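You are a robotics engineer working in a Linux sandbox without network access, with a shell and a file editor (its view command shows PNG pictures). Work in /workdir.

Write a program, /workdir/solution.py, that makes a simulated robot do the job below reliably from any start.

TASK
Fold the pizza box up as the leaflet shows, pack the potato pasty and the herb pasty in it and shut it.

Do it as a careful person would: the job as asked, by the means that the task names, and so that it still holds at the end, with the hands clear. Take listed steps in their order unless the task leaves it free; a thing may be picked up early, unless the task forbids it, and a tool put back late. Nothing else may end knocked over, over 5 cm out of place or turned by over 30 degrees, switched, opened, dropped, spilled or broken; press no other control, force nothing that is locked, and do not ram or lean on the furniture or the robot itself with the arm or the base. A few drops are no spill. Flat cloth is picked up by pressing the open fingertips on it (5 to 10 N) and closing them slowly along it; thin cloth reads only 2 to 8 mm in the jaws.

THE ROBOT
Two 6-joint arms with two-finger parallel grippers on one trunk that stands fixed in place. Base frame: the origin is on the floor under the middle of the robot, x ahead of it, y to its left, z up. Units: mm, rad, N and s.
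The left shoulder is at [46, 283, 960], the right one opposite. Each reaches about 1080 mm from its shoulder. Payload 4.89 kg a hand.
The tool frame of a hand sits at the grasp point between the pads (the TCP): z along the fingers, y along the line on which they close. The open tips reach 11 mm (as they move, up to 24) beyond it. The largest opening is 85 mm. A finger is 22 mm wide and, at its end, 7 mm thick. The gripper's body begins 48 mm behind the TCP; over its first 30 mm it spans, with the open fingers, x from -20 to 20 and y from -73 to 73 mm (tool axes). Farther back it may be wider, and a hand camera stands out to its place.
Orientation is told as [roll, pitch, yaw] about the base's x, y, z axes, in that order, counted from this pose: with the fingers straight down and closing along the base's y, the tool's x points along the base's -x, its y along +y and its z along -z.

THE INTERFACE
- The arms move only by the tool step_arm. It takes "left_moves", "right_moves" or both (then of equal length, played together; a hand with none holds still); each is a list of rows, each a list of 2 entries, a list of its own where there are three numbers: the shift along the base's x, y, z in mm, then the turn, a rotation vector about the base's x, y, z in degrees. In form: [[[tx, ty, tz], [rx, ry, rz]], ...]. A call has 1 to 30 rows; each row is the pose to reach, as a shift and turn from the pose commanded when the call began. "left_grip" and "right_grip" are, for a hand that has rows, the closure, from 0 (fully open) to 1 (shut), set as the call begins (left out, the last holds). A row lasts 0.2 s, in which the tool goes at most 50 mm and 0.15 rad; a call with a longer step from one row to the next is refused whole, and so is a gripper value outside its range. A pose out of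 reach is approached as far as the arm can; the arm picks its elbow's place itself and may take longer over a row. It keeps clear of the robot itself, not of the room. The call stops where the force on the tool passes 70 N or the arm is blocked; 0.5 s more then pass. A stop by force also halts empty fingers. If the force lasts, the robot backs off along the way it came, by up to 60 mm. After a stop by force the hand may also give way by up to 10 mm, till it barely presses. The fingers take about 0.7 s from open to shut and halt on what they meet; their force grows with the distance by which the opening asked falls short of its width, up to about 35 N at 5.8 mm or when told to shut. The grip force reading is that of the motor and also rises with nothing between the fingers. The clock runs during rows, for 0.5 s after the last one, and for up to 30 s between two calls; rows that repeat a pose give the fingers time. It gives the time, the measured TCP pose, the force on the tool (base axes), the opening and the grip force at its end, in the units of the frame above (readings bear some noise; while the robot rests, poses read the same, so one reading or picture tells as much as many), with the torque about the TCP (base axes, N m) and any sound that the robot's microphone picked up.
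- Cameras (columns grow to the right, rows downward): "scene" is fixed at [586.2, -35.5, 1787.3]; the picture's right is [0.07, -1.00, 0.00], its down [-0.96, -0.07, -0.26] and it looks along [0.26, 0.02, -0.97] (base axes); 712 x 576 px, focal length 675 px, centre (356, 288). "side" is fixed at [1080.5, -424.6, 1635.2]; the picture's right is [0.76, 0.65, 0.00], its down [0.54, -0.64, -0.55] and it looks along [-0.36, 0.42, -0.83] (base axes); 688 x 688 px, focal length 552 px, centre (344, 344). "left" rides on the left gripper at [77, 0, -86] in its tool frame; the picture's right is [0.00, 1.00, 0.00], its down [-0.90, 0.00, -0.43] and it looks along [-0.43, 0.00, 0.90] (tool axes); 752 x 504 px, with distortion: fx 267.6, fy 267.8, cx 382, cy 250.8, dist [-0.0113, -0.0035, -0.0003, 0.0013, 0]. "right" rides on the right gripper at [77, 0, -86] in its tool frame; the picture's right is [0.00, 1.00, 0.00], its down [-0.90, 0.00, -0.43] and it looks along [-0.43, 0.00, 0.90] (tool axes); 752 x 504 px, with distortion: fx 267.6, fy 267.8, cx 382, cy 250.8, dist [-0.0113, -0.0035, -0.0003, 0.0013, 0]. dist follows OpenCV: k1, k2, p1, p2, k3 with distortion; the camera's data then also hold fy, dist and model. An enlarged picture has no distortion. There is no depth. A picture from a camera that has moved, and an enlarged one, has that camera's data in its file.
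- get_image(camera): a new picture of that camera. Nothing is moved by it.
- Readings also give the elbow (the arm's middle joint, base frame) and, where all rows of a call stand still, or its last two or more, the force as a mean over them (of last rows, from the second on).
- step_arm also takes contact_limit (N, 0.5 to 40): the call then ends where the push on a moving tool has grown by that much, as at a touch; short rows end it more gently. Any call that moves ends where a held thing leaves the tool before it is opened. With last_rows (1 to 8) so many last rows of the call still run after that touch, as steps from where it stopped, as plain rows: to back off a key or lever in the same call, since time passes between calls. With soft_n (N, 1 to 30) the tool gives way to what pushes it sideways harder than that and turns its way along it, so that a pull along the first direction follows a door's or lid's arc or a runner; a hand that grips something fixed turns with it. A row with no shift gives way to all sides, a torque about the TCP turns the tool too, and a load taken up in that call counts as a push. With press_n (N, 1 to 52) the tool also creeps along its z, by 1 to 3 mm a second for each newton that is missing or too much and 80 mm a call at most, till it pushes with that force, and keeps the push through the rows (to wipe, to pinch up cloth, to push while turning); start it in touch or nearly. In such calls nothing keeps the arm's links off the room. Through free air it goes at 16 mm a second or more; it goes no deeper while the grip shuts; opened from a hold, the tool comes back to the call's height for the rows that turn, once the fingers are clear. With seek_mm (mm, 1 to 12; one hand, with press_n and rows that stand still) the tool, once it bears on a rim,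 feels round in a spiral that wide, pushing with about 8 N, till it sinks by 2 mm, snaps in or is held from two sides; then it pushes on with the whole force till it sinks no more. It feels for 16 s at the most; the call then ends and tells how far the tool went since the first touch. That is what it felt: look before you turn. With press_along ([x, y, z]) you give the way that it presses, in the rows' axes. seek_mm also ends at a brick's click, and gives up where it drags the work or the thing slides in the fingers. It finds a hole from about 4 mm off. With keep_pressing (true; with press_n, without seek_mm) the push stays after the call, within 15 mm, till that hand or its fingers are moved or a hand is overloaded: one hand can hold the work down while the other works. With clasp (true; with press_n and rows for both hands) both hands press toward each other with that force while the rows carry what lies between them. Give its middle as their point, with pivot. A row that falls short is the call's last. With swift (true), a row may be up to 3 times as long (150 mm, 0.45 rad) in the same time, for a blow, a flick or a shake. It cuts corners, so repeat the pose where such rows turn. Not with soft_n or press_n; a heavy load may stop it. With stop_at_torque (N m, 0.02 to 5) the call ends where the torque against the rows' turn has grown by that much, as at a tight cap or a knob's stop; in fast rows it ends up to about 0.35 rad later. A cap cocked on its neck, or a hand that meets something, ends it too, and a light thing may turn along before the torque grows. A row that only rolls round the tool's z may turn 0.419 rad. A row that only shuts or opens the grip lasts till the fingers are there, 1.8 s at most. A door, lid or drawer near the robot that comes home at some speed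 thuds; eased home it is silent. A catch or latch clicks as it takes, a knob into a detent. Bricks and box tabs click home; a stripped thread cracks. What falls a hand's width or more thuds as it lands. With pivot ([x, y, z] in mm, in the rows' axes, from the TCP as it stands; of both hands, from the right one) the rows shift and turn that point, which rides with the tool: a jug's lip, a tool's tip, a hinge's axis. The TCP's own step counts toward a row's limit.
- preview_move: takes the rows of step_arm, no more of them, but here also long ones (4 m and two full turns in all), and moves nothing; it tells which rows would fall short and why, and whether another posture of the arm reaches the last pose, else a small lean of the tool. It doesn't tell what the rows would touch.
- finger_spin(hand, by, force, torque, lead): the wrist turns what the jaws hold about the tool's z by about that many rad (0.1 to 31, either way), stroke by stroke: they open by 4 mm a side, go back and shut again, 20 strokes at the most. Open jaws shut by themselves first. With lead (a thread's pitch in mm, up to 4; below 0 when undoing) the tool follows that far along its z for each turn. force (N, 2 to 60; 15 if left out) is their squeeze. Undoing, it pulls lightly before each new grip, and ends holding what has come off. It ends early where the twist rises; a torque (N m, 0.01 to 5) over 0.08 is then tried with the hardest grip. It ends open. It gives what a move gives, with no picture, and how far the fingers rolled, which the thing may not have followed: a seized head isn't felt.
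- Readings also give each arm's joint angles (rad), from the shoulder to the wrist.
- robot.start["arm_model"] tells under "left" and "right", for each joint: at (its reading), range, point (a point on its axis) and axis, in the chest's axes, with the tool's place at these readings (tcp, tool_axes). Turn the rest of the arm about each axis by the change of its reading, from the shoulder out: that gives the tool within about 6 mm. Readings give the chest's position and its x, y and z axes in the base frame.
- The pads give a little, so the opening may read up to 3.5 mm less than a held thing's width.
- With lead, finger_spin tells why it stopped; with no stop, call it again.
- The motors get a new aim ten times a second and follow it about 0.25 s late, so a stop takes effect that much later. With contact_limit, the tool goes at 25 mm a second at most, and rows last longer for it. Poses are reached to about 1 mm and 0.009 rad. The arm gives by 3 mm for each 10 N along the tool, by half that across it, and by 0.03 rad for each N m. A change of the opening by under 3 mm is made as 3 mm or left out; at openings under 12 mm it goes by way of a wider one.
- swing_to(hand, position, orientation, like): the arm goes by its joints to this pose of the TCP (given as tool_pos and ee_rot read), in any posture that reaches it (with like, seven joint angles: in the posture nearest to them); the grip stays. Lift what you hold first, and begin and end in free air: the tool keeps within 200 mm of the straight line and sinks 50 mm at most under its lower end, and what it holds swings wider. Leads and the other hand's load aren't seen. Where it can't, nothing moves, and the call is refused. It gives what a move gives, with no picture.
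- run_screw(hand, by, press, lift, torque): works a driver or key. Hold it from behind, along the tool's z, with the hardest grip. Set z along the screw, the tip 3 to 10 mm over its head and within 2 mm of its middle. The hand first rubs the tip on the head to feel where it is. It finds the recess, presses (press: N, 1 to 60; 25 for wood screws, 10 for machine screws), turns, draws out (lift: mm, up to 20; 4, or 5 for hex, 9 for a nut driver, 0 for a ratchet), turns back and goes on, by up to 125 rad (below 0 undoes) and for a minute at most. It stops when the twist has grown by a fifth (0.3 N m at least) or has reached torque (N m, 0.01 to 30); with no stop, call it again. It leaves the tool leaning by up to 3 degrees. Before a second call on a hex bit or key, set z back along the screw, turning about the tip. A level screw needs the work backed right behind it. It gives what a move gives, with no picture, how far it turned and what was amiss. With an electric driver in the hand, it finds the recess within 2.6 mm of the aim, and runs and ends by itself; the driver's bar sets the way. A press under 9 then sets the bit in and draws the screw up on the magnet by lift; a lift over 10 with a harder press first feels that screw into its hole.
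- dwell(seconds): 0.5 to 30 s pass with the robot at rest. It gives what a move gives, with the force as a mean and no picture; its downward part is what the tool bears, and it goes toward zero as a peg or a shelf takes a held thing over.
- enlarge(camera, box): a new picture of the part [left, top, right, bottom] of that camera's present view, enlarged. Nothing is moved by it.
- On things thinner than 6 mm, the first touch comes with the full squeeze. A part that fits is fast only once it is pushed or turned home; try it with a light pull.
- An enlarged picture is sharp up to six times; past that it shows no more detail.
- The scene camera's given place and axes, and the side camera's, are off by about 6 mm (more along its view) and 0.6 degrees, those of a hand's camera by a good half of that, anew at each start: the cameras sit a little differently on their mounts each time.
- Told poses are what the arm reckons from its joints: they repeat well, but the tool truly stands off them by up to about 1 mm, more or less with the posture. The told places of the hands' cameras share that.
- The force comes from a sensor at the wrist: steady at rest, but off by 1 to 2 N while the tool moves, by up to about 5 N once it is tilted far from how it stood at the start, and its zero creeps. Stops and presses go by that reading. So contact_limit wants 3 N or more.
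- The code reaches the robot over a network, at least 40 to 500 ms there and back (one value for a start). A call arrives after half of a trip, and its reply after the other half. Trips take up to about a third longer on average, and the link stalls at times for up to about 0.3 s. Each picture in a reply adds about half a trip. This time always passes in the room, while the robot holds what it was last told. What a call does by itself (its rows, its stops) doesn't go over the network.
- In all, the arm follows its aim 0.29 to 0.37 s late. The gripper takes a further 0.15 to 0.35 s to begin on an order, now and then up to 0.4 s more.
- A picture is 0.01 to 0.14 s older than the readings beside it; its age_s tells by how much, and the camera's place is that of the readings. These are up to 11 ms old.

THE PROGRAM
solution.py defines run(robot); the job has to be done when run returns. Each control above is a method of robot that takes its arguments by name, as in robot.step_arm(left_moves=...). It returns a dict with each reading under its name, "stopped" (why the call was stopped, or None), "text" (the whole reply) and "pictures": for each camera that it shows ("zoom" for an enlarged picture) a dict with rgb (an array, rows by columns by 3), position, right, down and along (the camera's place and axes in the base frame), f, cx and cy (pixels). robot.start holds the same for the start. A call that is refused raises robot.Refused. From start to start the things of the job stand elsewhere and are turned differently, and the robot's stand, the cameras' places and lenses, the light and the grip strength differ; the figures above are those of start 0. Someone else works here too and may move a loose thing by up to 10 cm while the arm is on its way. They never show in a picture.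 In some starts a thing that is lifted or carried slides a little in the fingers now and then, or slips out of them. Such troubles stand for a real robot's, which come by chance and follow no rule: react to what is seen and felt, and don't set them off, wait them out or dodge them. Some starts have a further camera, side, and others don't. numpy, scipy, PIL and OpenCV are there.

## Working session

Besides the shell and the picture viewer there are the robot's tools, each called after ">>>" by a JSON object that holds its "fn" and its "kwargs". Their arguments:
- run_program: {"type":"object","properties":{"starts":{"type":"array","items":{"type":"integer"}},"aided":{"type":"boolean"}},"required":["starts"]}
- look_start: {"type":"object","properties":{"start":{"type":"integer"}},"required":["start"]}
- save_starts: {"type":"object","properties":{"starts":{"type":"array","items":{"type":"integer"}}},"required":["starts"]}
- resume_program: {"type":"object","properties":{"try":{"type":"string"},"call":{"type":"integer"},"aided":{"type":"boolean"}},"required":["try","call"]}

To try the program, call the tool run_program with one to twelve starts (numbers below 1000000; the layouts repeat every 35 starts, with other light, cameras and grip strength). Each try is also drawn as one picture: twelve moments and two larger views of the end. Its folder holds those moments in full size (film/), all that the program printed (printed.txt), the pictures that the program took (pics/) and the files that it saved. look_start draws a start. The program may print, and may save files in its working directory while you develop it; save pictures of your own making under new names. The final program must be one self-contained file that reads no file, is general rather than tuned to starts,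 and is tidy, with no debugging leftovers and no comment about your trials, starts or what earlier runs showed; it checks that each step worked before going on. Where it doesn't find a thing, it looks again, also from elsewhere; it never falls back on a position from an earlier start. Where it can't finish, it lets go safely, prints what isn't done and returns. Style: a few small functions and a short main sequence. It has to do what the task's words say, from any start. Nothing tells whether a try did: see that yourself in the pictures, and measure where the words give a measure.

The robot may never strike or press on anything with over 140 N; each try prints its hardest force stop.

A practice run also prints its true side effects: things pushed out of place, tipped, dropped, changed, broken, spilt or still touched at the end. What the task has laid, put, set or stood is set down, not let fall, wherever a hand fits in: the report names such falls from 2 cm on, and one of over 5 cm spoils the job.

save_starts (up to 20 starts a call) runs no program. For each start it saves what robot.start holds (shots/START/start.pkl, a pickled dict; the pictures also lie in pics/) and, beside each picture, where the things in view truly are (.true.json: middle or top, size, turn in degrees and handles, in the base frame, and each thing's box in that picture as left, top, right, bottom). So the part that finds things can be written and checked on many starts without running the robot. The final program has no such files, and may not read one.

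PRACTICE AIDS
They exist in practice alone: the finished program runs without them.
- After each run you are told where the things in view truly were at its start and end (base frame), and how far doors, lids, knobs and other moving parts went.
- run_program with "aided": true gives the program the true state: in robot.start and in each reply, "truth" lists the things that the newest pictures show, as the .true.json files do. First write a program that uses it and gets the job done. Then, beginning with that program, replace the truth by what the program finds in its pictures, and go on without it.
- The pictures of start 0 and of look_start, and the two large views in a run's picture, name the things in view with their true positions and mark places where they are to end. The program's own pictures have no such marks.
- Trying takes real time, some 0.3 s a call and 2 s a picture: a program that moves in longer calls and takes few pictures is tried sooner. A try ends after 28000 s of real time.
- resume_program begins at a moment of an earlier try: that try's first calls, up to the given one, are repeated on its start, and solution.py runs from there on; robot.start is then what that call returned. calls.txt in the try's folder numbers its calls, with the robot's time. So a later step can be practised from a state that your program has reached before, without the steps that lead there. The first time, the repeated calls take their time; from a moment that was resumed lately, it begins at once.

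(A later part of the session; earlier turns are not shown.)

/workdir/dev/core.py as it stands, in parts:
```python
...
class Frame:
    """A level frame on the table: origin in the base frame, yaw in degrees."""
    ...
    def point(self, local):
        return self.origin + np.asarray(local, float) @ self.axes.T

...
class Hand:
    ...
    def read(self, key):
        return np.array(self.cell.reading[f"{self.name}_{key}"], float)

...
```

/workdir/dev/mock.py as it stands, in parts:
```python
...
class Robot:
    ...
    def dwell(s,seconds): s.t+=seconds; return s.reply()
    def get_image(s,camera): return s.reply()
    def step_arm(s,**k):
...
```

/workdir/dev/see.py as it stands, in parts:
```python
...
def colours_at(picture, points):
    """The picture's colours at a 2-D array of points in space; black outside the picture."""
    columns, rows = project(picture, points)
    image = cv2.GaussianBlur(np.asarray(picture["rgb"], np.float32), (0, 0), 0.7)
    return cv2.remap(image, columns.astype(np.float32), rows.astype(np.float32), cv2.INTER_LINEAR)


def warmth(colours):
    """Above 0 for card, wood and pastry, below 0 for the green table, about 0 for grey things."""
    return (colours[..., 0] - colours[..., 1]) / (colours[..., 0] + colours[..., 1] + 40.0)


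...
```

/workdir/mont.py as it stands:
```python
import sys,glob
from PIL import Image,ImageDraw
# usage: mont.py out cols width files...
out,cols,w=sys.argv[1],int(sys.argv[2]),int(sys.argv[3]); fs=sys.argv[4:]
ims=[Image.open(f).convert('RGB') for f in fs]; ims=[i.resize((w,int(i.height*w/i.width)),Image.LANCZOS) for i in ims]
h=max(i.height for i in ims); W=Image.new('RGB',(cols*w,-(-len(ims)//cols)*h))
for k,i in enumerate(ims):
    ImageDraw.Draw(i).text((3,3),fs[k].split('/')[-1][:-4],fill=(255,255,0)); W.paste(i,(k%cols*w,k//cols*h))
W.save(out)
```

View /workdir/start0/pics/000_scene.png

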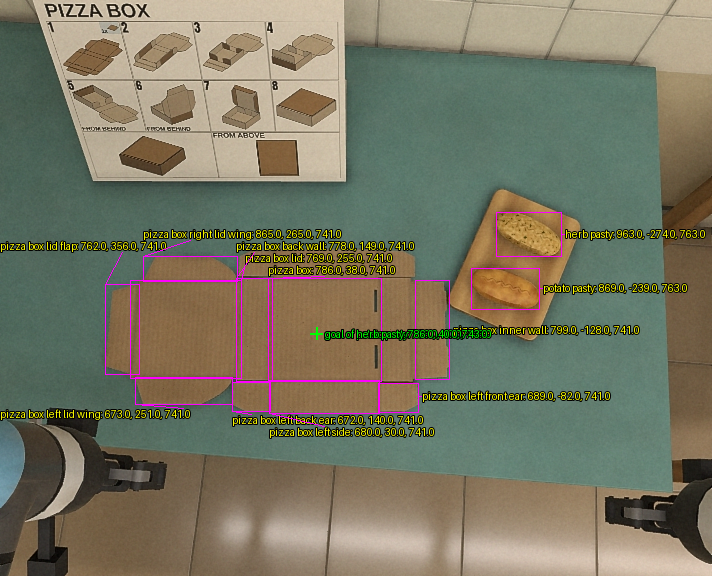

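View /workdir/start0/pics/000_side.png

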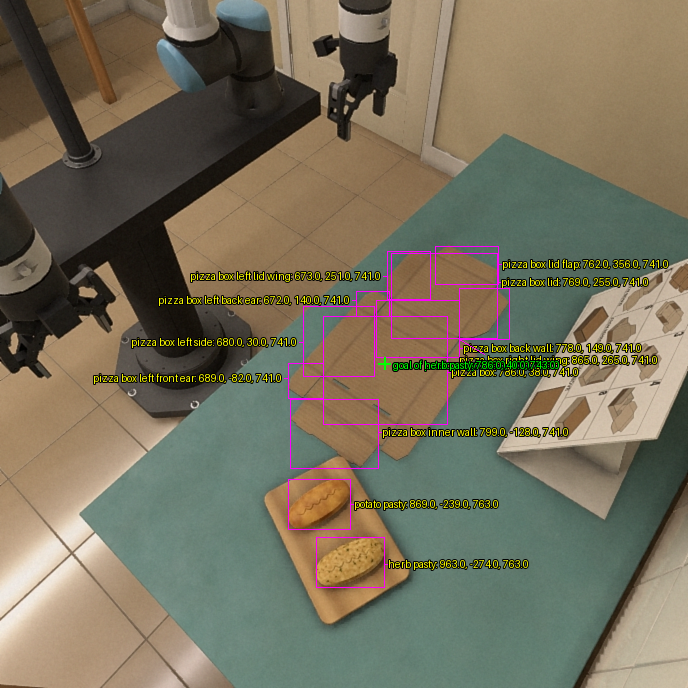

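```bash
cd /workdir; ls pics; ls runs/002_start0 runs/002_start0/pics | head -40; ls runs/012_start0/pics | tail -8;  cat runs/012_start0/printed.txt; python3 - <<'E'
import json
for c in ('scene','side','left','right'):
    for t in json.load(open(f'/workdir/shots/0/pics/000_{c}.true.json'))['things']:
        if c=='side': print(t['name'],t.get('shut_open'),t.get('handles'))
E
```

```text
all.png
m.png
runs/002_start0:
calls.txt
film.png
pics
printed.txt
solution.py

runs/002_start0/pics:
001_zoom.png
002_zoom.png
003_zoom.png
004_zoom.png
006_zoom.png
007_zoom.png
098_right.json
098_right.png
108_right.json
108_right.png
117_right.json
117_right.png
127_right.json
127_right.png
46s squeezed: e=[4.1 0.3 2. ] F=[14.5 -2.6  0.1] w=0.0   [-0.8  0.  -1. ]
49s prised: e=[3.3 0.2 1.6] F=[11.9 -2.1  1.4] w=0.0 box [-1  0  1] -2 Ls=78 Rs=34 Lfe=-1 Lbe=-1 True
54s up: e=[ 0.8  0.8 -0.5] F=[ 3.8  1.3 -1.4] w=0.0 box [-1  0  1] -2 Ls=78 Rs=88 Lfe=-1 Lbe=-1
61s over: e=[0.8 0.1 2.2] F=[ 1.8 -2.8  3.8] w=0.0 box [-1  0  1] -2 Ls=78 Rs=135 Lfe=-1 Rfe=-2 Lbe=-1 Rbe=-2
63s side done: e=[-0.5  0.6  0.1] F=[ 0.   0.  -0.4] w=0.0 box [-1  0  1] -2 Ls=78 Rs=78 Lfe=-1 Rfe=-1 Lbe=-1 Rbe=-1
75s ear held: e=[-0.5  0.3 -0.4] F=[-0.4  0.3  0.2] w=0.0 box [-1  0  1] -2 Ls=78 Rs=71 Lfe=-1 Rfe=-1 Lbe=-1 Rbe=154
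77s ear done: e=[-0.7  0.7 -0.2] F=[-0.1  0.1 -0.2] w=0.0 box [-1  0  1] -2 Ls=78 Rs=71 Lfe=-1 Rfe=-1 Lbe=-1 Rbe=90
87s ear held: e=[-0.1  0.7 -0.4] F=[0.6 0.1 0.2] w=0.0 box [-1  0  1] -2 Ls=73 Rs=71 Lfe=-1 Rfe=-1 Lbe=154 Rbe=90
89s ear done: e=[-0.1  0.7 -0.1] F=[ 0.4 -0.3 -0.4] w=0.0 box [-1  0  1] -2 Ls=73 Rs=71 Lfe=-1 Rfe=-1 Lbe=89 Rbe=90
110s ear held: e=[-0.8 -0.2  0.2] F=[-0.2 -0.4  0.7] w=0.0 box [-2 -1  1] -2 Ls=73 Rs=72 Lfe=-1 Rfe=155 Lbe=89 Rbe=90
112s ear done: e=[0.3 0.2 0.3] F=[0.8 0.1 0.3] w=0.0 box [-2 -1  1] -2 Ls=73 Rs=72 Lfe=-1 Rfe=90 Lbe=89 Rbe=90
122s ear held: e=[-0.   0.2 -0.1] F=[ 0.1 -0.4  0.6] w=0.0 box [-2 -1  1] -2 Ls=73 Rs=72 Lfe=152 Rfe=90 Lbe=89 Rbe=90
125s ear done: e=[-0.2  0.1 -0.4] F=[ 0.1 -0.5 -0.1] w=0.0 box [-2 -1  1] -2 Ls=73 Rs=72 Lfe=88 Rfe=90 Lbe=89 Rbe=90
125s ears: e=[-0.2  0.1 -0.4] F=[ 0.1 -0.5 -0.1] w=0.0 box [-2 -1  1] -2 Ls=73 Rs=72 Lfe=88 Rfe=90 Lbe=89 Rbe=90
134s squeezed: e=[ 0.1 -2.7  1.1] F=[ -2.  -11.1   5.1] w=0.0   [0.  2.4 0.1]
138s prised: e=[ 0.1 -1.  -0.5] F=[ 0.1 -1.   0.1] w=0.0 box [-2 -1  1] -3 Ls=73 Rs=72 Lfe=88 Rfe=90 Lbe=89 Rbe=90 False
147s squeezed: e=[ 0.  -3.3  0.8] F=[ -3.2 -11.5   5. ] w=0.0   [0.  2.6 0.2]
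150s prised: e=[-0.5  0.1 -0. ] F=[ 0.1 -0.7  0.5] w=0.0 box [-1 -1  1] -3 Ls=73 Rs=72 Lfe=88 Rfe=90 Lbe=89 Rbe=90 False
159s squeezed: e=[ 0.3 -3.4  1.1] F=[ -2.4 -11.2   4.6] w=0.0   [ 0.   2.8 -0.1]
163s prised: e=[-0.1 -0.2 -0.1] F=[ 0.4 -1.4  0.3] w=0.0 box [-1 -1  1] -3 Ls=73 Rs=72 Lfe=88 Rfe=90 Lbe=89 Rbe=90 False
172s squeezed: e=[ 0.3 -3.2  1.1] F=[ -2.5 -10.6   4.9] w=0.0   [-0.   2.7 -0. ]
175s prised: e=[ 0.2  0.5 -0.3] F=[ 0.8 -0.9  0.4] w=0.0 box [-1 -1  1] -3 Ls=73 Rs=72 Lfe=88 Rfe=90 Lbe=89 Rbe=90 False
Traceback (most recent call last):
  File "solution.py", line 315, in run
    dbg('ears',R,cam='side'); raise_front(R); dbg('x',R,cam='side')
                              ~~~~~~~~~~~^^^
  File "solution.py", line 251, in raise_front
    prise_up(hand, hinge, outward, -FRONT_EDGE_V - END_V, 55, 4.0, attitude())
    ~~~~~~~~^^^^^^^^^^^^^^^^^^^^^^^^^^^^^^^^^^^^^^^^^^^^^^^^^^^^^^^^^^^^^^^^^^
  File "solution.py", line 201, in prise_up
    raise Trouble("a panel would not come up from the table")
<run_path>.Trouble: a panel would not come up from the table
pizza box None None
potato pasty None None
pizza box inside None None
herb pasty None None
pizza box left lid wing [90.0, 0.0] [[659.0, 261.0, 741.0]]
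pizza box left back ear [90.0, 0.0] [[680.0, 162.0, 741.0]]
pizza box lid [90.0, 0.0] None
pizza box back wall [90.0, 0.0] None
pizza box left side [90.0, 0.0] None
pizza box lid flap [90.0, 0.0] [[761.0, 369.0, 741.0]]
pizza box left front ear [90.0, 0.0] [[701.0, -104.0, 741.0]]
pizza box inner wall [90.0, 0.0] [[800.0, -144.0, 741.0]]
pizza box right lid wing [90.0, 0.0] [[878.0, 278.0, 741.0]]
```

```bash
cd /workdir; python3 mont.py pics/m.png 2 800 runs/002_start0/pics/00[1-4]_zoom.png; python3 mont.py pics/m2.png 2 700 runs/012_start0/pics/069_side.png runs/012_start0/pics/067_right.png 2>&1 | tail -1; ls runs/012_start0/pics | grep png | head -40
```

```text
FileNotFoundError: [Errno 2] No such file or directory: 'runs/012_start0/pics/069_side.png'
039_left.png
044_left.png
048_left.png
050_left.png
055_left.png
058_left.png
063_left.png
066_left.png
079_right.png
081_right.png
086_right.png
089_right.png
090_side.png
098_right.png
108_right.png
117_right.png
127_right.png
```

View /workdir/pics/m.png

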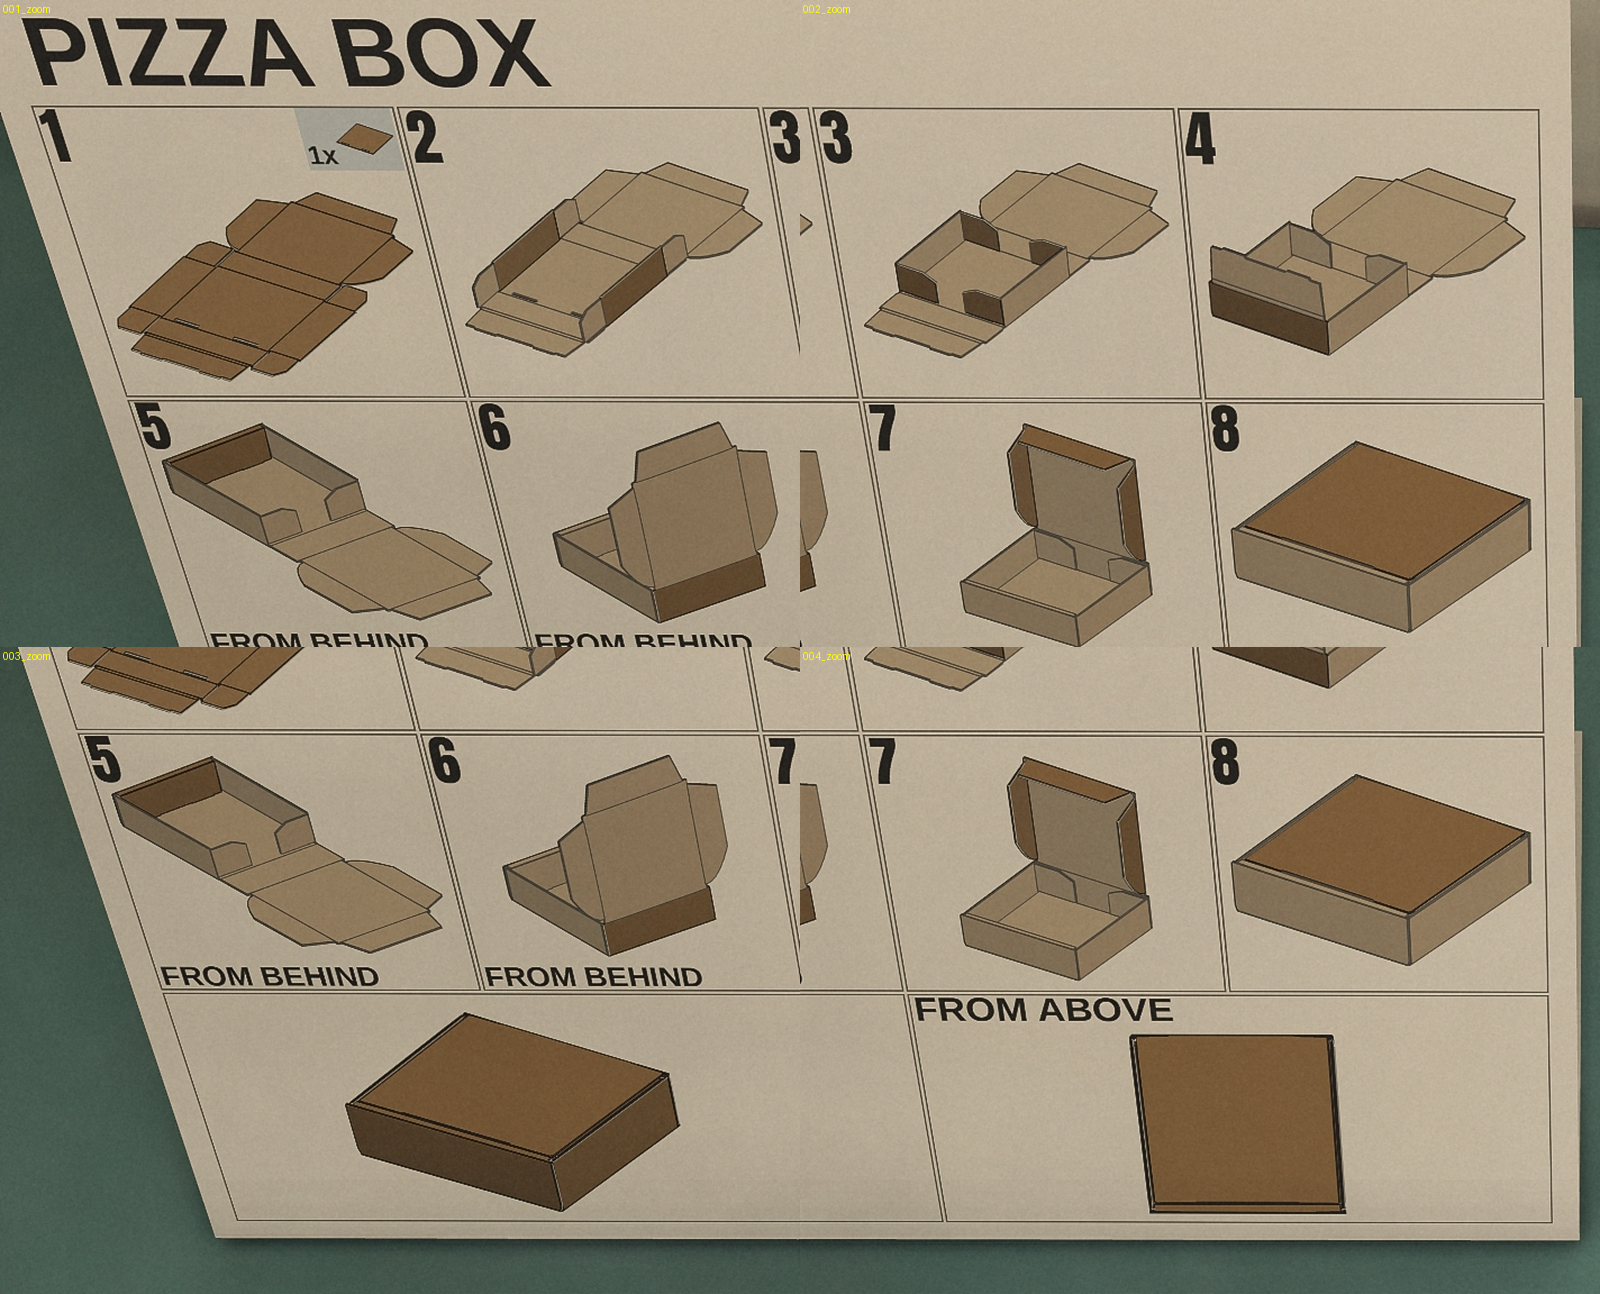

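```bash
cd /workdir; cat > tc.py <<'E'
import pickle,json,time,numpy as np
exec(open('dev/core.py').read()+open('dev/see.py').read())
np.set_printoptions(precision=0,suppress=True)
for s in range(20):
    st=pickle.load(open(f'shots/{s}/start.pkl','rb'))
    T={t['name']:t for c in('scene','side') for t in json.load(open(f'shots/{s}/pics/000_{c}.true.json'))['things']}
    b=T['pizza box']; f=Frame(b['centre'],b['yaw']); o=f"{s:2}"
    for c in ('scene','left','right'):
        p=st['pictures'][c]
        def med(fr,us,vs,z=0):
            C=colours_at(p,fr.point(np.stack(np.broadcast_arrays(np.array(us)[:,None],np.array(vs),z),-1))).reshape(-1,3); C=C[C.sum(1)>0]
            return np.median(C,0) if len(C) else np.zeros(3)
        t=med(f,np.r_[150:170:5],np.r_[-150:300:10]); k=med(f,np.r_[-60:60:5],np.r_[-60:260:10])
        o+=f" | t{t} {warmth(t):.2f} c{warmth(k):.2f}"
        if c!='left':
          for n in('potato pasty','herb pasty'):
            q=med(Frame(T[n]['centre'],T[n]['yaw']),np.r_[-25:25:3],np.r_[-8:8:2],8); o+=f" {warmth(q):.2f}"
    print(o)
E
python3 tc.py; python3 top.py
```

```text
 0 | t[ 88. 114. 102.] -0.11 c0.11 0.16 0.11 | t[ 97. 135. 130.] -0.14 c0.07 | t[108. 140. 125.] -0.11 c0.09 0.16 0.11
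 1 | t[ 79. 105.  96.] -0.12 c0.09 0.17 0.11 | t[ 88. 121. 114.] -0.13 c0.08 | t[ 91. 135. 132.] -0.16 c0.05 0.13 0.06
 2 | t[ 76. 104.  93.] -0.13 c0.08 0.15 0.09 | t[ 97. 132. 117.] -0.13 c0.08 | t[ 93. 129. 112.] -0.14 c0.08 0.15 0.09
 3 | t[113. 144. 123.] -0.10 c0.10 0.16 0.11 | t[120. 152. 131.] -0.10 c0.10 | t[125. 159. 139.] -0.11 c0.09 0.15 0.09
 4 | t[ 91. 116. 103.] -0.10 c0.10 0.18 0.12 | t[ 96. 128. 117.] -0.12 c0.09 | t[ 97. 132. 120.] -0.13 c0.08 0.14 0.09
 5 | t[73. 93. 82.] -0.10 c0.11 0.18 0.11 | t[100. 134. 119.] -0.12 c0.09 | t[102. 133. 114.] -0.11 c0.10 0.18 0.03
 6 | t[ 93. 121. 105.] -0.11 c0.10 0.17 0.11 | t[110. 140. 117.] -0.10 c0.11 | t[121. 153. 131.] -0.10 c0.11 0.18 0.12
 7 | t[ 98. 120. 105.] -0.09 c0.11 0.18 0.13 | t[106. 129. 113.] -0.08 c0.12 | t[34. 31. 26.] 0.03 c0.10 0.00 0.03
 8 | t[ 98. 123. 107.] -0.10 c0.11 0.18 0.12 | t[117. 142. 119.] -0.08 c0.12 | t[59. 51. 42.] 0.05 c0.11 0.18 0.12
 9 | t[ 86. 112. 104.] -0.11 c0.10 0.16 0.10 | t[ 94. 120. 107.] -0.10 c0.11 | t[ 97. 126. 113.] -0.11 c0.10 0.18 0.11
10 | t[102. 133. 126.] -0.11 c0.10 0.16 0.11 | t[116. 146. 133.] -0.10 c0.12 | t[100. 129. 119.] -0.11 c0.10 0.17 0.11
11 | t[152. 149. 131.] 0.01 c0.08 0.15 0.09 | t[117. 135. 116.] -0.06 c0.10 | t[192. 179. 156.] 0.03 c0.10 0.03 0.11
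12 | t[ 93. 121. 108.] -0.11 c0.10 0.16 0.11 | t[100. 133. 120.] -0.12 c0.09 | t[52. 60. 51.] -0.05 c0.09 0.16 0.11
13 | t[116. 151. 137.] -0.11 c0.08 0.14 0.09 | t[120. 163. 148.] -0.13 c0.07 | t[111. 150. 141.] -0.13 c0.08 0.15 0.09
14 | t[152. 146. 136.] 0.02 c0.09 0.16 0.10 | t[109. 144. 131.] -0.12 c0.09 | t[ 89. 110. 102.] -0.09 c0.09 0.15 0.09
15 | t[ 93. 124. 109.] -0.12 c0.09 0.16 0.10 | t[ 97. 132. 118.] -0.13 c0.07 | t[126. 162. 140.] -0.11 c0.08 0.15 0.08
16 | t[ 95. 143. 140.] -0.17 c0.04 0.11 0.05 | t[64. 85. 76.] -0.11 c0.10 | t[102. 143. 134.] -0.14 c0.06 0.14 0.08
17 | t[ 99. 129. 113.] -0.11 c0.10 0.16 0.11 | t[105. 135. 119.] -0.11 c0.10 | t[103. 134. 120.] -0.11 c0.10 0.16 0.10
18 | t[ 87. 111.  98.] -0.10 c0.11 0.17 0.11 | t[109. 143. 131.] -0.12 c0.09 | t[ 91. 123. 111.] -0.13 c0.08 0.15 0.09
19 | t[ 81. 106.  96.] -0.11 c0.10 0.17 0.11 | t[ 89. 118. 108.] -0.12 c0.09 | t[ 99. 126. 111.] -0.10 c0.10 0.04 0.11
dict_keys(['position', 'right', 'down', 'along', 'f', 'cx', 'cy', 'age_s', 'rgb'])
```

View /workdir/pics/m.png

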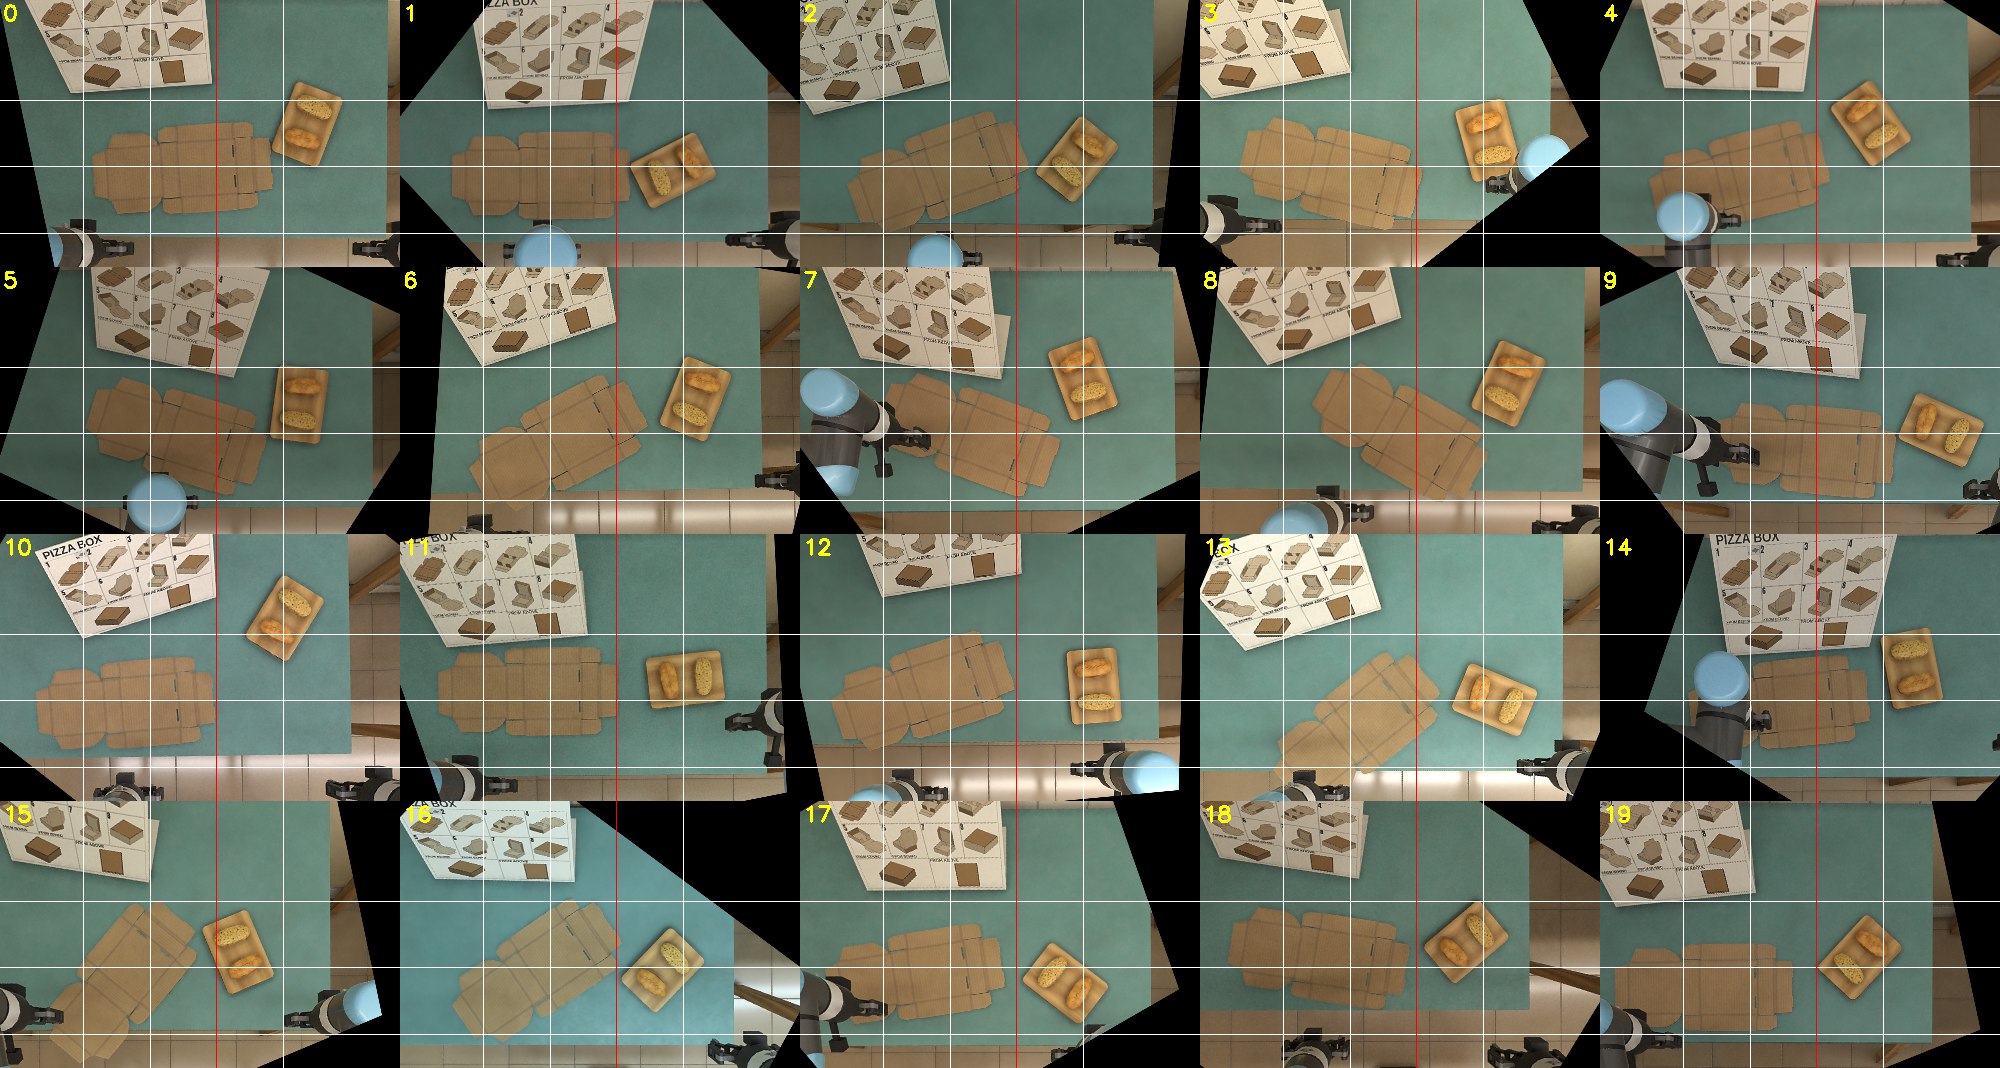

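```bash
cd /workdir; cp -r dev dev_old1; cat > dev/core.py <<'E'
import cv2
import numpy as np
from scipy import ndimage, optimize
from scipy.spatial.transform import Rotation

# Gripper, in the tool frame (mm).
DOWN = np.diag([-1.0, 1.0, -1.0])
PAD_HALF_WIDTH, PAD_THICK, TIP_SHUT, FULL_OPEN = 11.0, 7.5, 24.2, 85.0
U, V, UP = np.eye(3)


class Trouble(Exception):
    """A step did not work."""


def cos_sin(degrees):
    return np.cos(np.radians(degrees)), np.sin(np.radians(degrees))


def turn(x=0.0, y=0.0, z=0.0):
    """Rotation matrix of a rotation vector in degrees."""
    return Rotation.from_rotvec([x, y, z], degrees=True).as_matrix()


def turn_between(a, b):
    return Rotation.from_matrix(b @ a.T).as_rotvec(degrees=True)


def attitude(lean_u=0.0, lean_v=0.0, spin=0.0):
    """Fingers down, spun about the vertical, then the wrist leant toward +u and +v."""
    return turn(-lean_v, lean_u) @ turn(z=spin) @ DOWN


def tip_depth(opening):
    """How far the fingertips reach beyond the TCP; the fingers swing on parallel links."""
    return TIP_SHUT - 57.0 + np.sqrt(57.2 ** 2 - (opening / 2 - 5.5) ** 2)


def tip_at(point, rot, toward=(0, 0, 0), opening=0.0):
    """TCP pose that puts the tips' middle, or their outermost edge `toward` a side, at point."""
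    side = np.sign(np.round(rot.T @ np.asarray(toward, float), 2))
    offset = [side[0] * PAD_HALF_WIDTH, side[1] * (opening / 2 + PAD_THICK), tip_depth(opening)]
    return np.asarray(point, float) - rot @ offset, rot


def shifted(pose, by):
    return pose[0] + by, pose[1]


def blend(a, b, share):
    return a[0] + share * (b[0] - a[0]), turn(*share * turn_between(a[1], b[1])) @ a[1]


class Frame:
    """A level frame on the table: origin in the base frame, yaw in degrees."""

    def __init__(self, origin=(0, 0, 0), yaw=0.0):
        self.origin, self.yaw, self.axes = np.array(origin, float), yaw, turn(z=yaw)

    def point(self, local):
        return self.origin + np.asarray(local, float) @ self.axes.T

    def local(self, point):
        return (np.asarray(point, float) - self.origin) @ self.axes

    def to_base(self, pose):
        return self.point(pose[0]), self.axes @ pose[1]

    def from_base(self, pose):
        return self.local(pose[0]), self.axes.T @ pose[1]


class Cell:
    """The robot, its latest readings and the frame in which the hands are told their poses."""

    def __init__(self, robot):
        self.robot, self.reading, self.frame = robot, robot.start, Frame()
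        self.left, self.right = Hand(self, "left"), Hand(self, "right")
        self.edge = None

    def wait(self, seconds):
        self.reading = self.robot.dwell(seconds=seconds)

    def picture(self, camera):
        self.reading = self.robot.get_image(camera=camera)
        return balanced(self.reading["pictures"][camera])

    def move(self, paths, step=48.0, degrees=8.4, opening=None, **options):
        """Take each hand through its poses, all in step; returns why they were stopped, or None."""
        rows = {hand: [hand.aim] for hand in paths}
        for poses in zip(*paths.values()):
            legs = {hand: (rows[hand][-1], self.frame.to_base(pose)) for hand, pose in zip(paths, poses)}
            count = int(np.ceil(max(max(np.linalg.norm(b[0] - a[0]) / step, 1e-3,
                                        np.linalg.norm(turn_between(a[1], b[1])) / degrees)
                                    for a, b in legs.values())))
            for hand, leg in legs.items():
                rows[hand] += [blend(*leg, (k + 1) / count) for k in range(count)]
        for first in range(1, max(map(len, rows.values())), 30):
            for hand in paths:
                part, start = rows[hand][first:first + 30], hand.aim
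                options[hand.name + "_moves"] = [[(p - start[0]).tolist(), turn_between(start[1], r).tolist()]
                                                 for p, r in part]
                if opening is not None:
                    options[hand.name + "_grip"] = float(np.clip(1 - opening / FULL_OPEN, 0, 1))
                hand.aim = part[-1]
            self.reading = self.robot.step_arm(**options)
            if self.reading["stopped"]:
                for hand in paths:
                    hand.sync()
                if "contact_limit" not in options:
                    raise Trouble(f"a move was cut short: {self.reading['stopped']}")
                return self.reading["stopped"]
        return None

    def travel(self, paths, opening=None):
        """A quick move through free air."""
        self.move(paths, step=70.0, degrees=16.0, opening=opening, swift=True)


class Hand:
    def __init__(self, cell, name):
        self.cell, self.name = cell, name
        self.mount_error = np.zeros(6)
        self.sync()

    def read(self, key):
        return np.array(self.cell.reading[f"{self.name}_{key}"], float)

    def measured(self):
        return self.read("tool_pos"), Rotation.from_euler("xyz", self.read("ee_rot")).as_matrix() @ DOWN

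    def sync(self):
        """Take the measured pose for the commanded one; right only in free air."""
        self.aim = self.measured()

    @property
    def pose(self):
        return self.cell.frame.from_base(self.measured())

    @property
    def target(self):
        return self.cell.frame.from_base(self.aim)

    @property
    def force(self):
        return self.read("wrist_force") @ self.cell.frame.axes

    def picture(self):
        return remounted(self.cell.picture(self.name), self.mount_error)

    def move(self, *poses, **options):
        return self.cell.move({self: poses}, **options)

    def travel(self, *poses, opening=None):
        self.cell.travel({self: poses}, opening)

    def shift(self, by, **options):
        return self.move(shifted(self.target, by), **options)

    def feel(self, by, what, limit=3.0, step=2.0):
        """Creep along `by` until the fingers touch something."""
        start = self.aim
        if not self.shift(by, contact_limit=limit, step=step):
            raise Trouble(f"the {self.name} hand did not find {what}")
        way = self.cell.frame.axes @ by / np.linalg.norm(by)
        self.aim = shifted(start, way * ((self.aim[0] - start[0]) @ way))

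    def pin(self, rot, u, v, newtons=40.0):
        """Press the shut fingers on the box's floor and keep them pressing."""
        self.travel(tip_at((u, v, 110), rot), opening=0)
        self.move(tip_at((u, v, 11), rot, -UP))
        self.feel(-16 * UP, "the box's floor", limit=4, step=3)
        self.move(*[shifted(self.target, [-2, 0, 0])] * 6, press_n=newtons, press_along=[0, 0, -1],
                  keep_pressing=True)

    def rise(self, by=110.0):
        """Come straight up from where the hand stands."""
        self.sync()
        self.shift(by * UP)
        self.sync()


E
cat > dev/see.py <<'E'
# The blank, in its own frame: origin under the floor's middle, u across, v toward the lid (mm).
CARD = 3.0
SIDE_U, WALL, EAR_V, END_V = 81.4, 49.2, 83.1, 86.6
WING_U, WING, LID, FLAP = 77.0, 41.0, 162.8, 41.0
HALF_OUTLINE = [(0, -190.8), (28.5, -190.8), (31, -193.8), (61, -193.8), (63.5, -190.8), (75.5, -190.8),
                (79, -143), (85, -144.5), (118, -144.5), (128.7, -124), (128.7, -85), (130.6, -85),
                (130.6, 85), (128.7, 85), (128.7, 118), (118, 139), (84, 139), (84, 143), (92.7, 148),
                (102, 157.7), (110, 170), (118, 186.5), (118, 276), (78.5, 293), (78.5, 298.5),
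                (72, 300), (60, 340), (0, 340)]
OUTLINE = np.array(HALF_OUTLINE + [(-u, v) for u, v in HALF_OUTLINE[-2:0:-1]], float)
TABLE_HEIGHT = 740.0
TABLE_COLOUR = np.array([95.0, 125.0, 110.0])
MOUNT_DOUBT = np.array([3.5, 3.5, 3.5, 0.4, 0.4, 0.4])
MAP_STEP = 2.0
MAP_X, MAP_Y = np.arange(400, 1300, MAP_STEP), np.arange(-700, 800, MAP_STEP)


def warmth(colours):
    """Above 0 for card, wood and pastry, below 0 for the green table, about 0 for grey things."""
    return (colours[..., 0] - colours[..., 1]) / (colours[..., 0] + colours[..., 1] + 40.0)


def is_table(colours):
    return (warmth(colours) < -0.05) & (colours[..., 1] > 0.96 * colours[..., 2])


def balanced(picture):
    """The picture, smoothed and with its colour cast taken out by way of the table's colour."""
    image = cv2.GaussianBlur(np.asarray(picture["rgb"], np.float32), (0, 0), 0.7)
    table = image[(warmth(image) < -0.06) & (image[..., 1] > 0.93 * image[..., 2])]
    if len(table) > 2000:
        gains = TABLE_COLOUR / np.median(table, 0)
        image *= gains / gains[1]
    return {**picture, "rgb": image}


def camera_axes(picture):
    return np.array([picture["right"], picture["down"], picture["along"]], float).T


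def remounted(picture, error):
    """The picture with its camera shifted (mm) and turned (degrees) along the camera's own axes."""
    axes = camera_axes(picture)
    right, down, along = (axes @ turn(*error[3:])).T
    return {**picture, "position": picture["position"] + axes @ error[:3],
            "right": right, "down": down, "along": along}


def project(picture, points):
    x, y, depth = np.moveaxis((points - np.array(picture["position"])) @ camera_axes(picture), -1, 0)
    x, y = x / np.maximum(depth, 1.0), y / np.maximum(depth, 1.0)
    if picture.get("dist") is not None:
        k1, k2, p1, p2, k3 = picture["dist"]
        r2 = np.minimum(x * x + y * y, 4.0)
        gain = 1 + k1 * r2 + k2 * r2 ** 2 + k3 * r2 ** 3
        x, y = (x * gain + 2 * p1 * x * y + p2 * (r2 + 2 * x * x),
                y * gain + p1 * (r2 + 2 * y * y) + 2 * p2 * x * y)
    return picture["cx"] + picture["f"] * x - 0.5, picture["cy"] + picture.get("fy", picture["f"]) * y - 0.5


def colours_at(picture, points):
    """The picture's colours at a 2-D array of points in space; black outside the picture."""
    columns, rows = project(picture, points)
    return cv2.remap(picture["rgb"], columns.astype(np.float32), rows.astype(np.float32), cv2.INTER_LINEAR)


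def top_view(picture, height):
    return colours_at(picture, np.stack(np.broadcast_arrays(MAP_X[:, None], MAP_Y, height), -1))


def outline_samples(outline, spacing=5.0):
    """Points along an outline that runs anticlockwise, with their outward normals."""
    points, normals = [], []
    for a, b in zip(outline, np.roll(outline, -1, 0)):
        length = np.linalg.norm(b - a)
        for along in np.arange(3.0, length - 2.0, spacing):
            points.append([*(a + (b - a) * along / length), 0.0])
            normals.append([(b - a)[1] / length, (a - b)[0] / length, 0.0])
    return np.array(points), np.array(normals)


def search_blank(picture):
    """Rough pose of the flat blank: card inside its outline and table around it."""
    view = top_view(picture, TABLE_HEIGHT)[::2, ::2]
    table, card = (np.pad(m.astype(np.float32), 100) for m in (is_table(view), warmth(view) > 0.05))
    best = (-np.inf, None)
    for yaw in range(-180, 180, 4):
        inside = np.zeros((201, 201), np.float32)
        corners = OUTLINE @ turn(z=yaw)[:2, :2].T / (2 * MAP_STEP) + 100
        cv2.fillPoly(inside, [np.round(corners[:, ::-1]).astype(np.int32)], 1)
        rim = cv2.dilate(inside, np.ones((9, 9))) - inside
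        score = (cv2.matchTemplate(table, rim / rim.sum() - 3 * inside / inside.sum(), cv2.TM_CCORR)
                 + cv2.matchTemplate(card, 0.5 * inside / inside.sum(), cv2.TM_CCORR))
        row, column = np.unravel_index(score.argmax(), score.shape)
        if score[row, column] > best[0]:
            best = score[row, column], Frame((MAP_X[2 * row], MAP_Y[2 * column], TABLE_HEIGHT), yaw)
    return best[1]


def edge_equations(picture, frame, outline, thickness, reach):
    """How far the card's edges lie off the outline, and how pose and camera errors would explain it."""
    points, normals = outline_samples(outline)
    spots, ways = frame.point(points), normals @ frame.axes.T
    spots[:, 2] += thickness * (np.sum(ways * (picture["position"] - spots), 1) < 0)
    colours = colours_at(picture, spots[:, None] + np.linspace(-reach, reach, 49)[:, None] * ways[:, None])
    red = colours[..., 0] - colours[..., 1]
    halfway = (red[:, :4].mean(1) + red[:, -4:].mean(1)) / 2
    offsets = ((red > halfway[:, None]).mean(1) * 2 - 1) * reach
    usable = (warmth(colours[:, :4]).min(1) > 0.04) & is_table(colours[:, -4:]).all(1)
    rays, axes = spots - picture["position"], camera_axes(picture)
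    across = ways - UP * (np.sum(ways * rays, 1) / rays[:, 2])[:, None]
    terms = np.c_[ways[:, :2], np.radians(np.cross(spots - frame.origin, ways)[:, 2]),
                  -across @ axes, -np.radians(np.cross(rays, across) @ axes)]
    return np.c_[terms, offsets][usable]


def fit_outline(pictures, frame, outline=OUTLINE, thickness=CARD, doubt=MOUNT_DOUBT):
    """Refine a pose and the camera's mount on the card's edges; also returns the length that agrees."""
    error = np.zeros(6)
    for reach in (18.0, 10.0, 6.0, 5.0):
        rows = np.vstack([edge_equations(remounted(picture, error), frame, outline, thickness, reach)
                          for picture in pictures])
        step, weights = np.zeros(9), np.ones(len(rows))
        prior = np.diag(np.r_[0.02, 0.02, 0.05, 1.5 / doubt])
        for _ in range(8):
            system = np.vstack([rows * weights[:, None], np.c_[prior, -prior @ np.r_[0, 0, 0, error]]])
            step = np.linalg.lstsq(system[:, :9], system[:, 9], rcond=None)[0]
            misses = rows[:, :9] @ step - rows[:, 9]
            weights = 1 / np.hypot(1, misses * 6 / reach)
        frame, error = Frame(frame.origin + [*step[:2], 0], frame.yaw + step[2]), error + step[3:]
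    return frame, error, 5.0 * np.sum(np.abs(misses) < 2.0) / len(pictures)


def table_edge(picture):
    """x of the table's near edge, or None."""
    view = top_view(picture, TABLE_HEIGHT)
    table = ndimage.binary_opening(is_table(view), iterations=3)
    first = table.argmax(0)
    starts = MAP_X[first[(first > 4) & (view[first - 4, np.arange(len(first))].sum(1) > 0)]]
    agreed = starts[np.sum(np.abs(starts[:, None] - starts) <= MAP_STEP, 1) > 40]
    return np.mean(agreed[agreed < agreed.min() + 12]) - MAP_STEP / 2 if len(agreed) else None


E
cat > tv.py <<'E'
import pickle,json,time,numpy as np
exec(open('dev/core.py').read()+open('dev/see.py').read())
np.set_printoptions(precision=1,suppress=True)
for s in range(20):
    st=pickle.load(open(f'shots/{s}/start.pkl','rb'))
    b=[t for c in('scene','side') for t in json.load(open(f'shots/{s}/pics/000_{c}.true.json'))['things'] if t['name']=='pizza box'][0]
    o=f"{s} "
    for c in ('scene','side','left'):
        p=balanced(st['pictures'][c]); f0=search_blank(p)
        f,err,q=fit_outline([p],f0); e=table_edge(remounted(p,err))
        o+=f"| {(f.origin-b['centre'])[:2]} {f.yaw-b['yaw']:.1f} q{q:.0f} e{(e or 0)-(f.origin-b['centre'])[0]:.0f} "
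    print(o)
E
python3 tv.py
```

```text
0 | [ 1.8 -4.6] -0.1 q1380 e580 | [8.3 3.2] 0.2 q1360 e583 | [-2.9 -2.1] 0.5 q1230 e575 
1 | [-9.2  2.3] 0.2 q1330 e581 | [-7.6 -4.1] -0.0 q1345 e574 | [2.3 2. ] 0.3 q1125 e576 
2 | [-3.  -2.2] -0.7 q1225 e628 | [-3.8 -5.7] -0.7 q1270 e623 | [-1.8 -0.4] -1.0 q1005 e619 
3 | [8.8 4.4] 0.1 q1210 e629 | [ 2.1 -0.1] 0.2 q1295 e610 | [-0.6  2.2] 0.4 q1020 e624 
4 | [-10.6  -0.6] 0.7 q1100 e583 | [ 1.4 12. ] 0.2 q1165 e574 | [5.1 0.5] 0.3 q1210 e579 
5 | [-2.3 -1.6] -0.2 q1340 e581 | [-2.9 -6.4] -0.3 q1395 e580 | [ 2.8 -0.7] -0.4 q1195 e577 
6 | [-7.1 13.7] 0.5 q1155 e630 | [0.4 7.2] -0.5 q1130 e632 | [-1.  1.] -0.3 q1055 e622 
7 | [-7.  16.1] 0.1 q1255 e577 | [0.4 2. ] -0.6 q1335 e572 | [-1.1  4.6] -0.2 q1225 e580 
8 | [-2.4 10.6] -0.8 q1195 e631 | [-0.5  6.9] -0.0 q1185 e631 | [0.5 1.1] -0.1 q1120 e625 
9 | [5.5 3.2] -0.6 q1280 e578 | [-4.6 -0.8] -0.2 q1380 e582 | [ 1.2 -2.2] -0.1 q1245 e580 
10 | [ 0.1 11.5] 0.8 q1400 e631 | [ 4.4 11.9] -0.2 q1375 e631 | [1.4 6.5] 0.0 q1180 e622 
11 | [-15.4  12.9] 0.7 q1400 e582 | [0.4 3.9] 0.5 q1390 e574 | [-1.7  2.5] 0.2 q1095 e575 
12 | [-10.8  17.7] 0.8 q1290 e682 | [ 3.6 -0.8] -0.2 q1260 e681 | [-2.6  1.7] 0.2 q1060 e671 
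13 | [ 2.5 11.6] -0.1 q1035 e582 | [-1. -2.] -0.1 q855 e568 | [-1.8 -0.1] -0.3 q955 e577 
14 | [-11.5   3.5] 0.4 q1035 e580 | [2.9 1.3] -0.2 q1390 e582 | [3.2 4.5] 0.5 q1230 e580 
15 | [-3.3  6.7] 0.4 q1020 e630 | [-0.1 -1.2] 0.6 q1070 e632 | [5.7 0.6] 0.5 q960 e627 
16 | [-14.7   4.3] -0.5 q1400 e582 | [-1.8 -4.6] -0.8 q1385 e582 | [6.  1.3] -0.2 q1240 e578 
17 | [-5.2  7.9] -0.4 q1250 e580 | [-3.5 13. ] -0.3 q1380 e582 | [-0.3  1.9] -0.4 q1210 e579 
18 | [ 0.7 11.8] 0.2 q1370 e682 | [-3.7 -6.7] -0.1 q1375 e682 | [-0.4  5.3] 0.3 q1185 e675 
19 | [0.7 4.8] -0.6 q1270 e576 | [7.1 5.7] -0.9 q1370 e575 | [-1.2  3.2] -0.1 q1155 e573 
```

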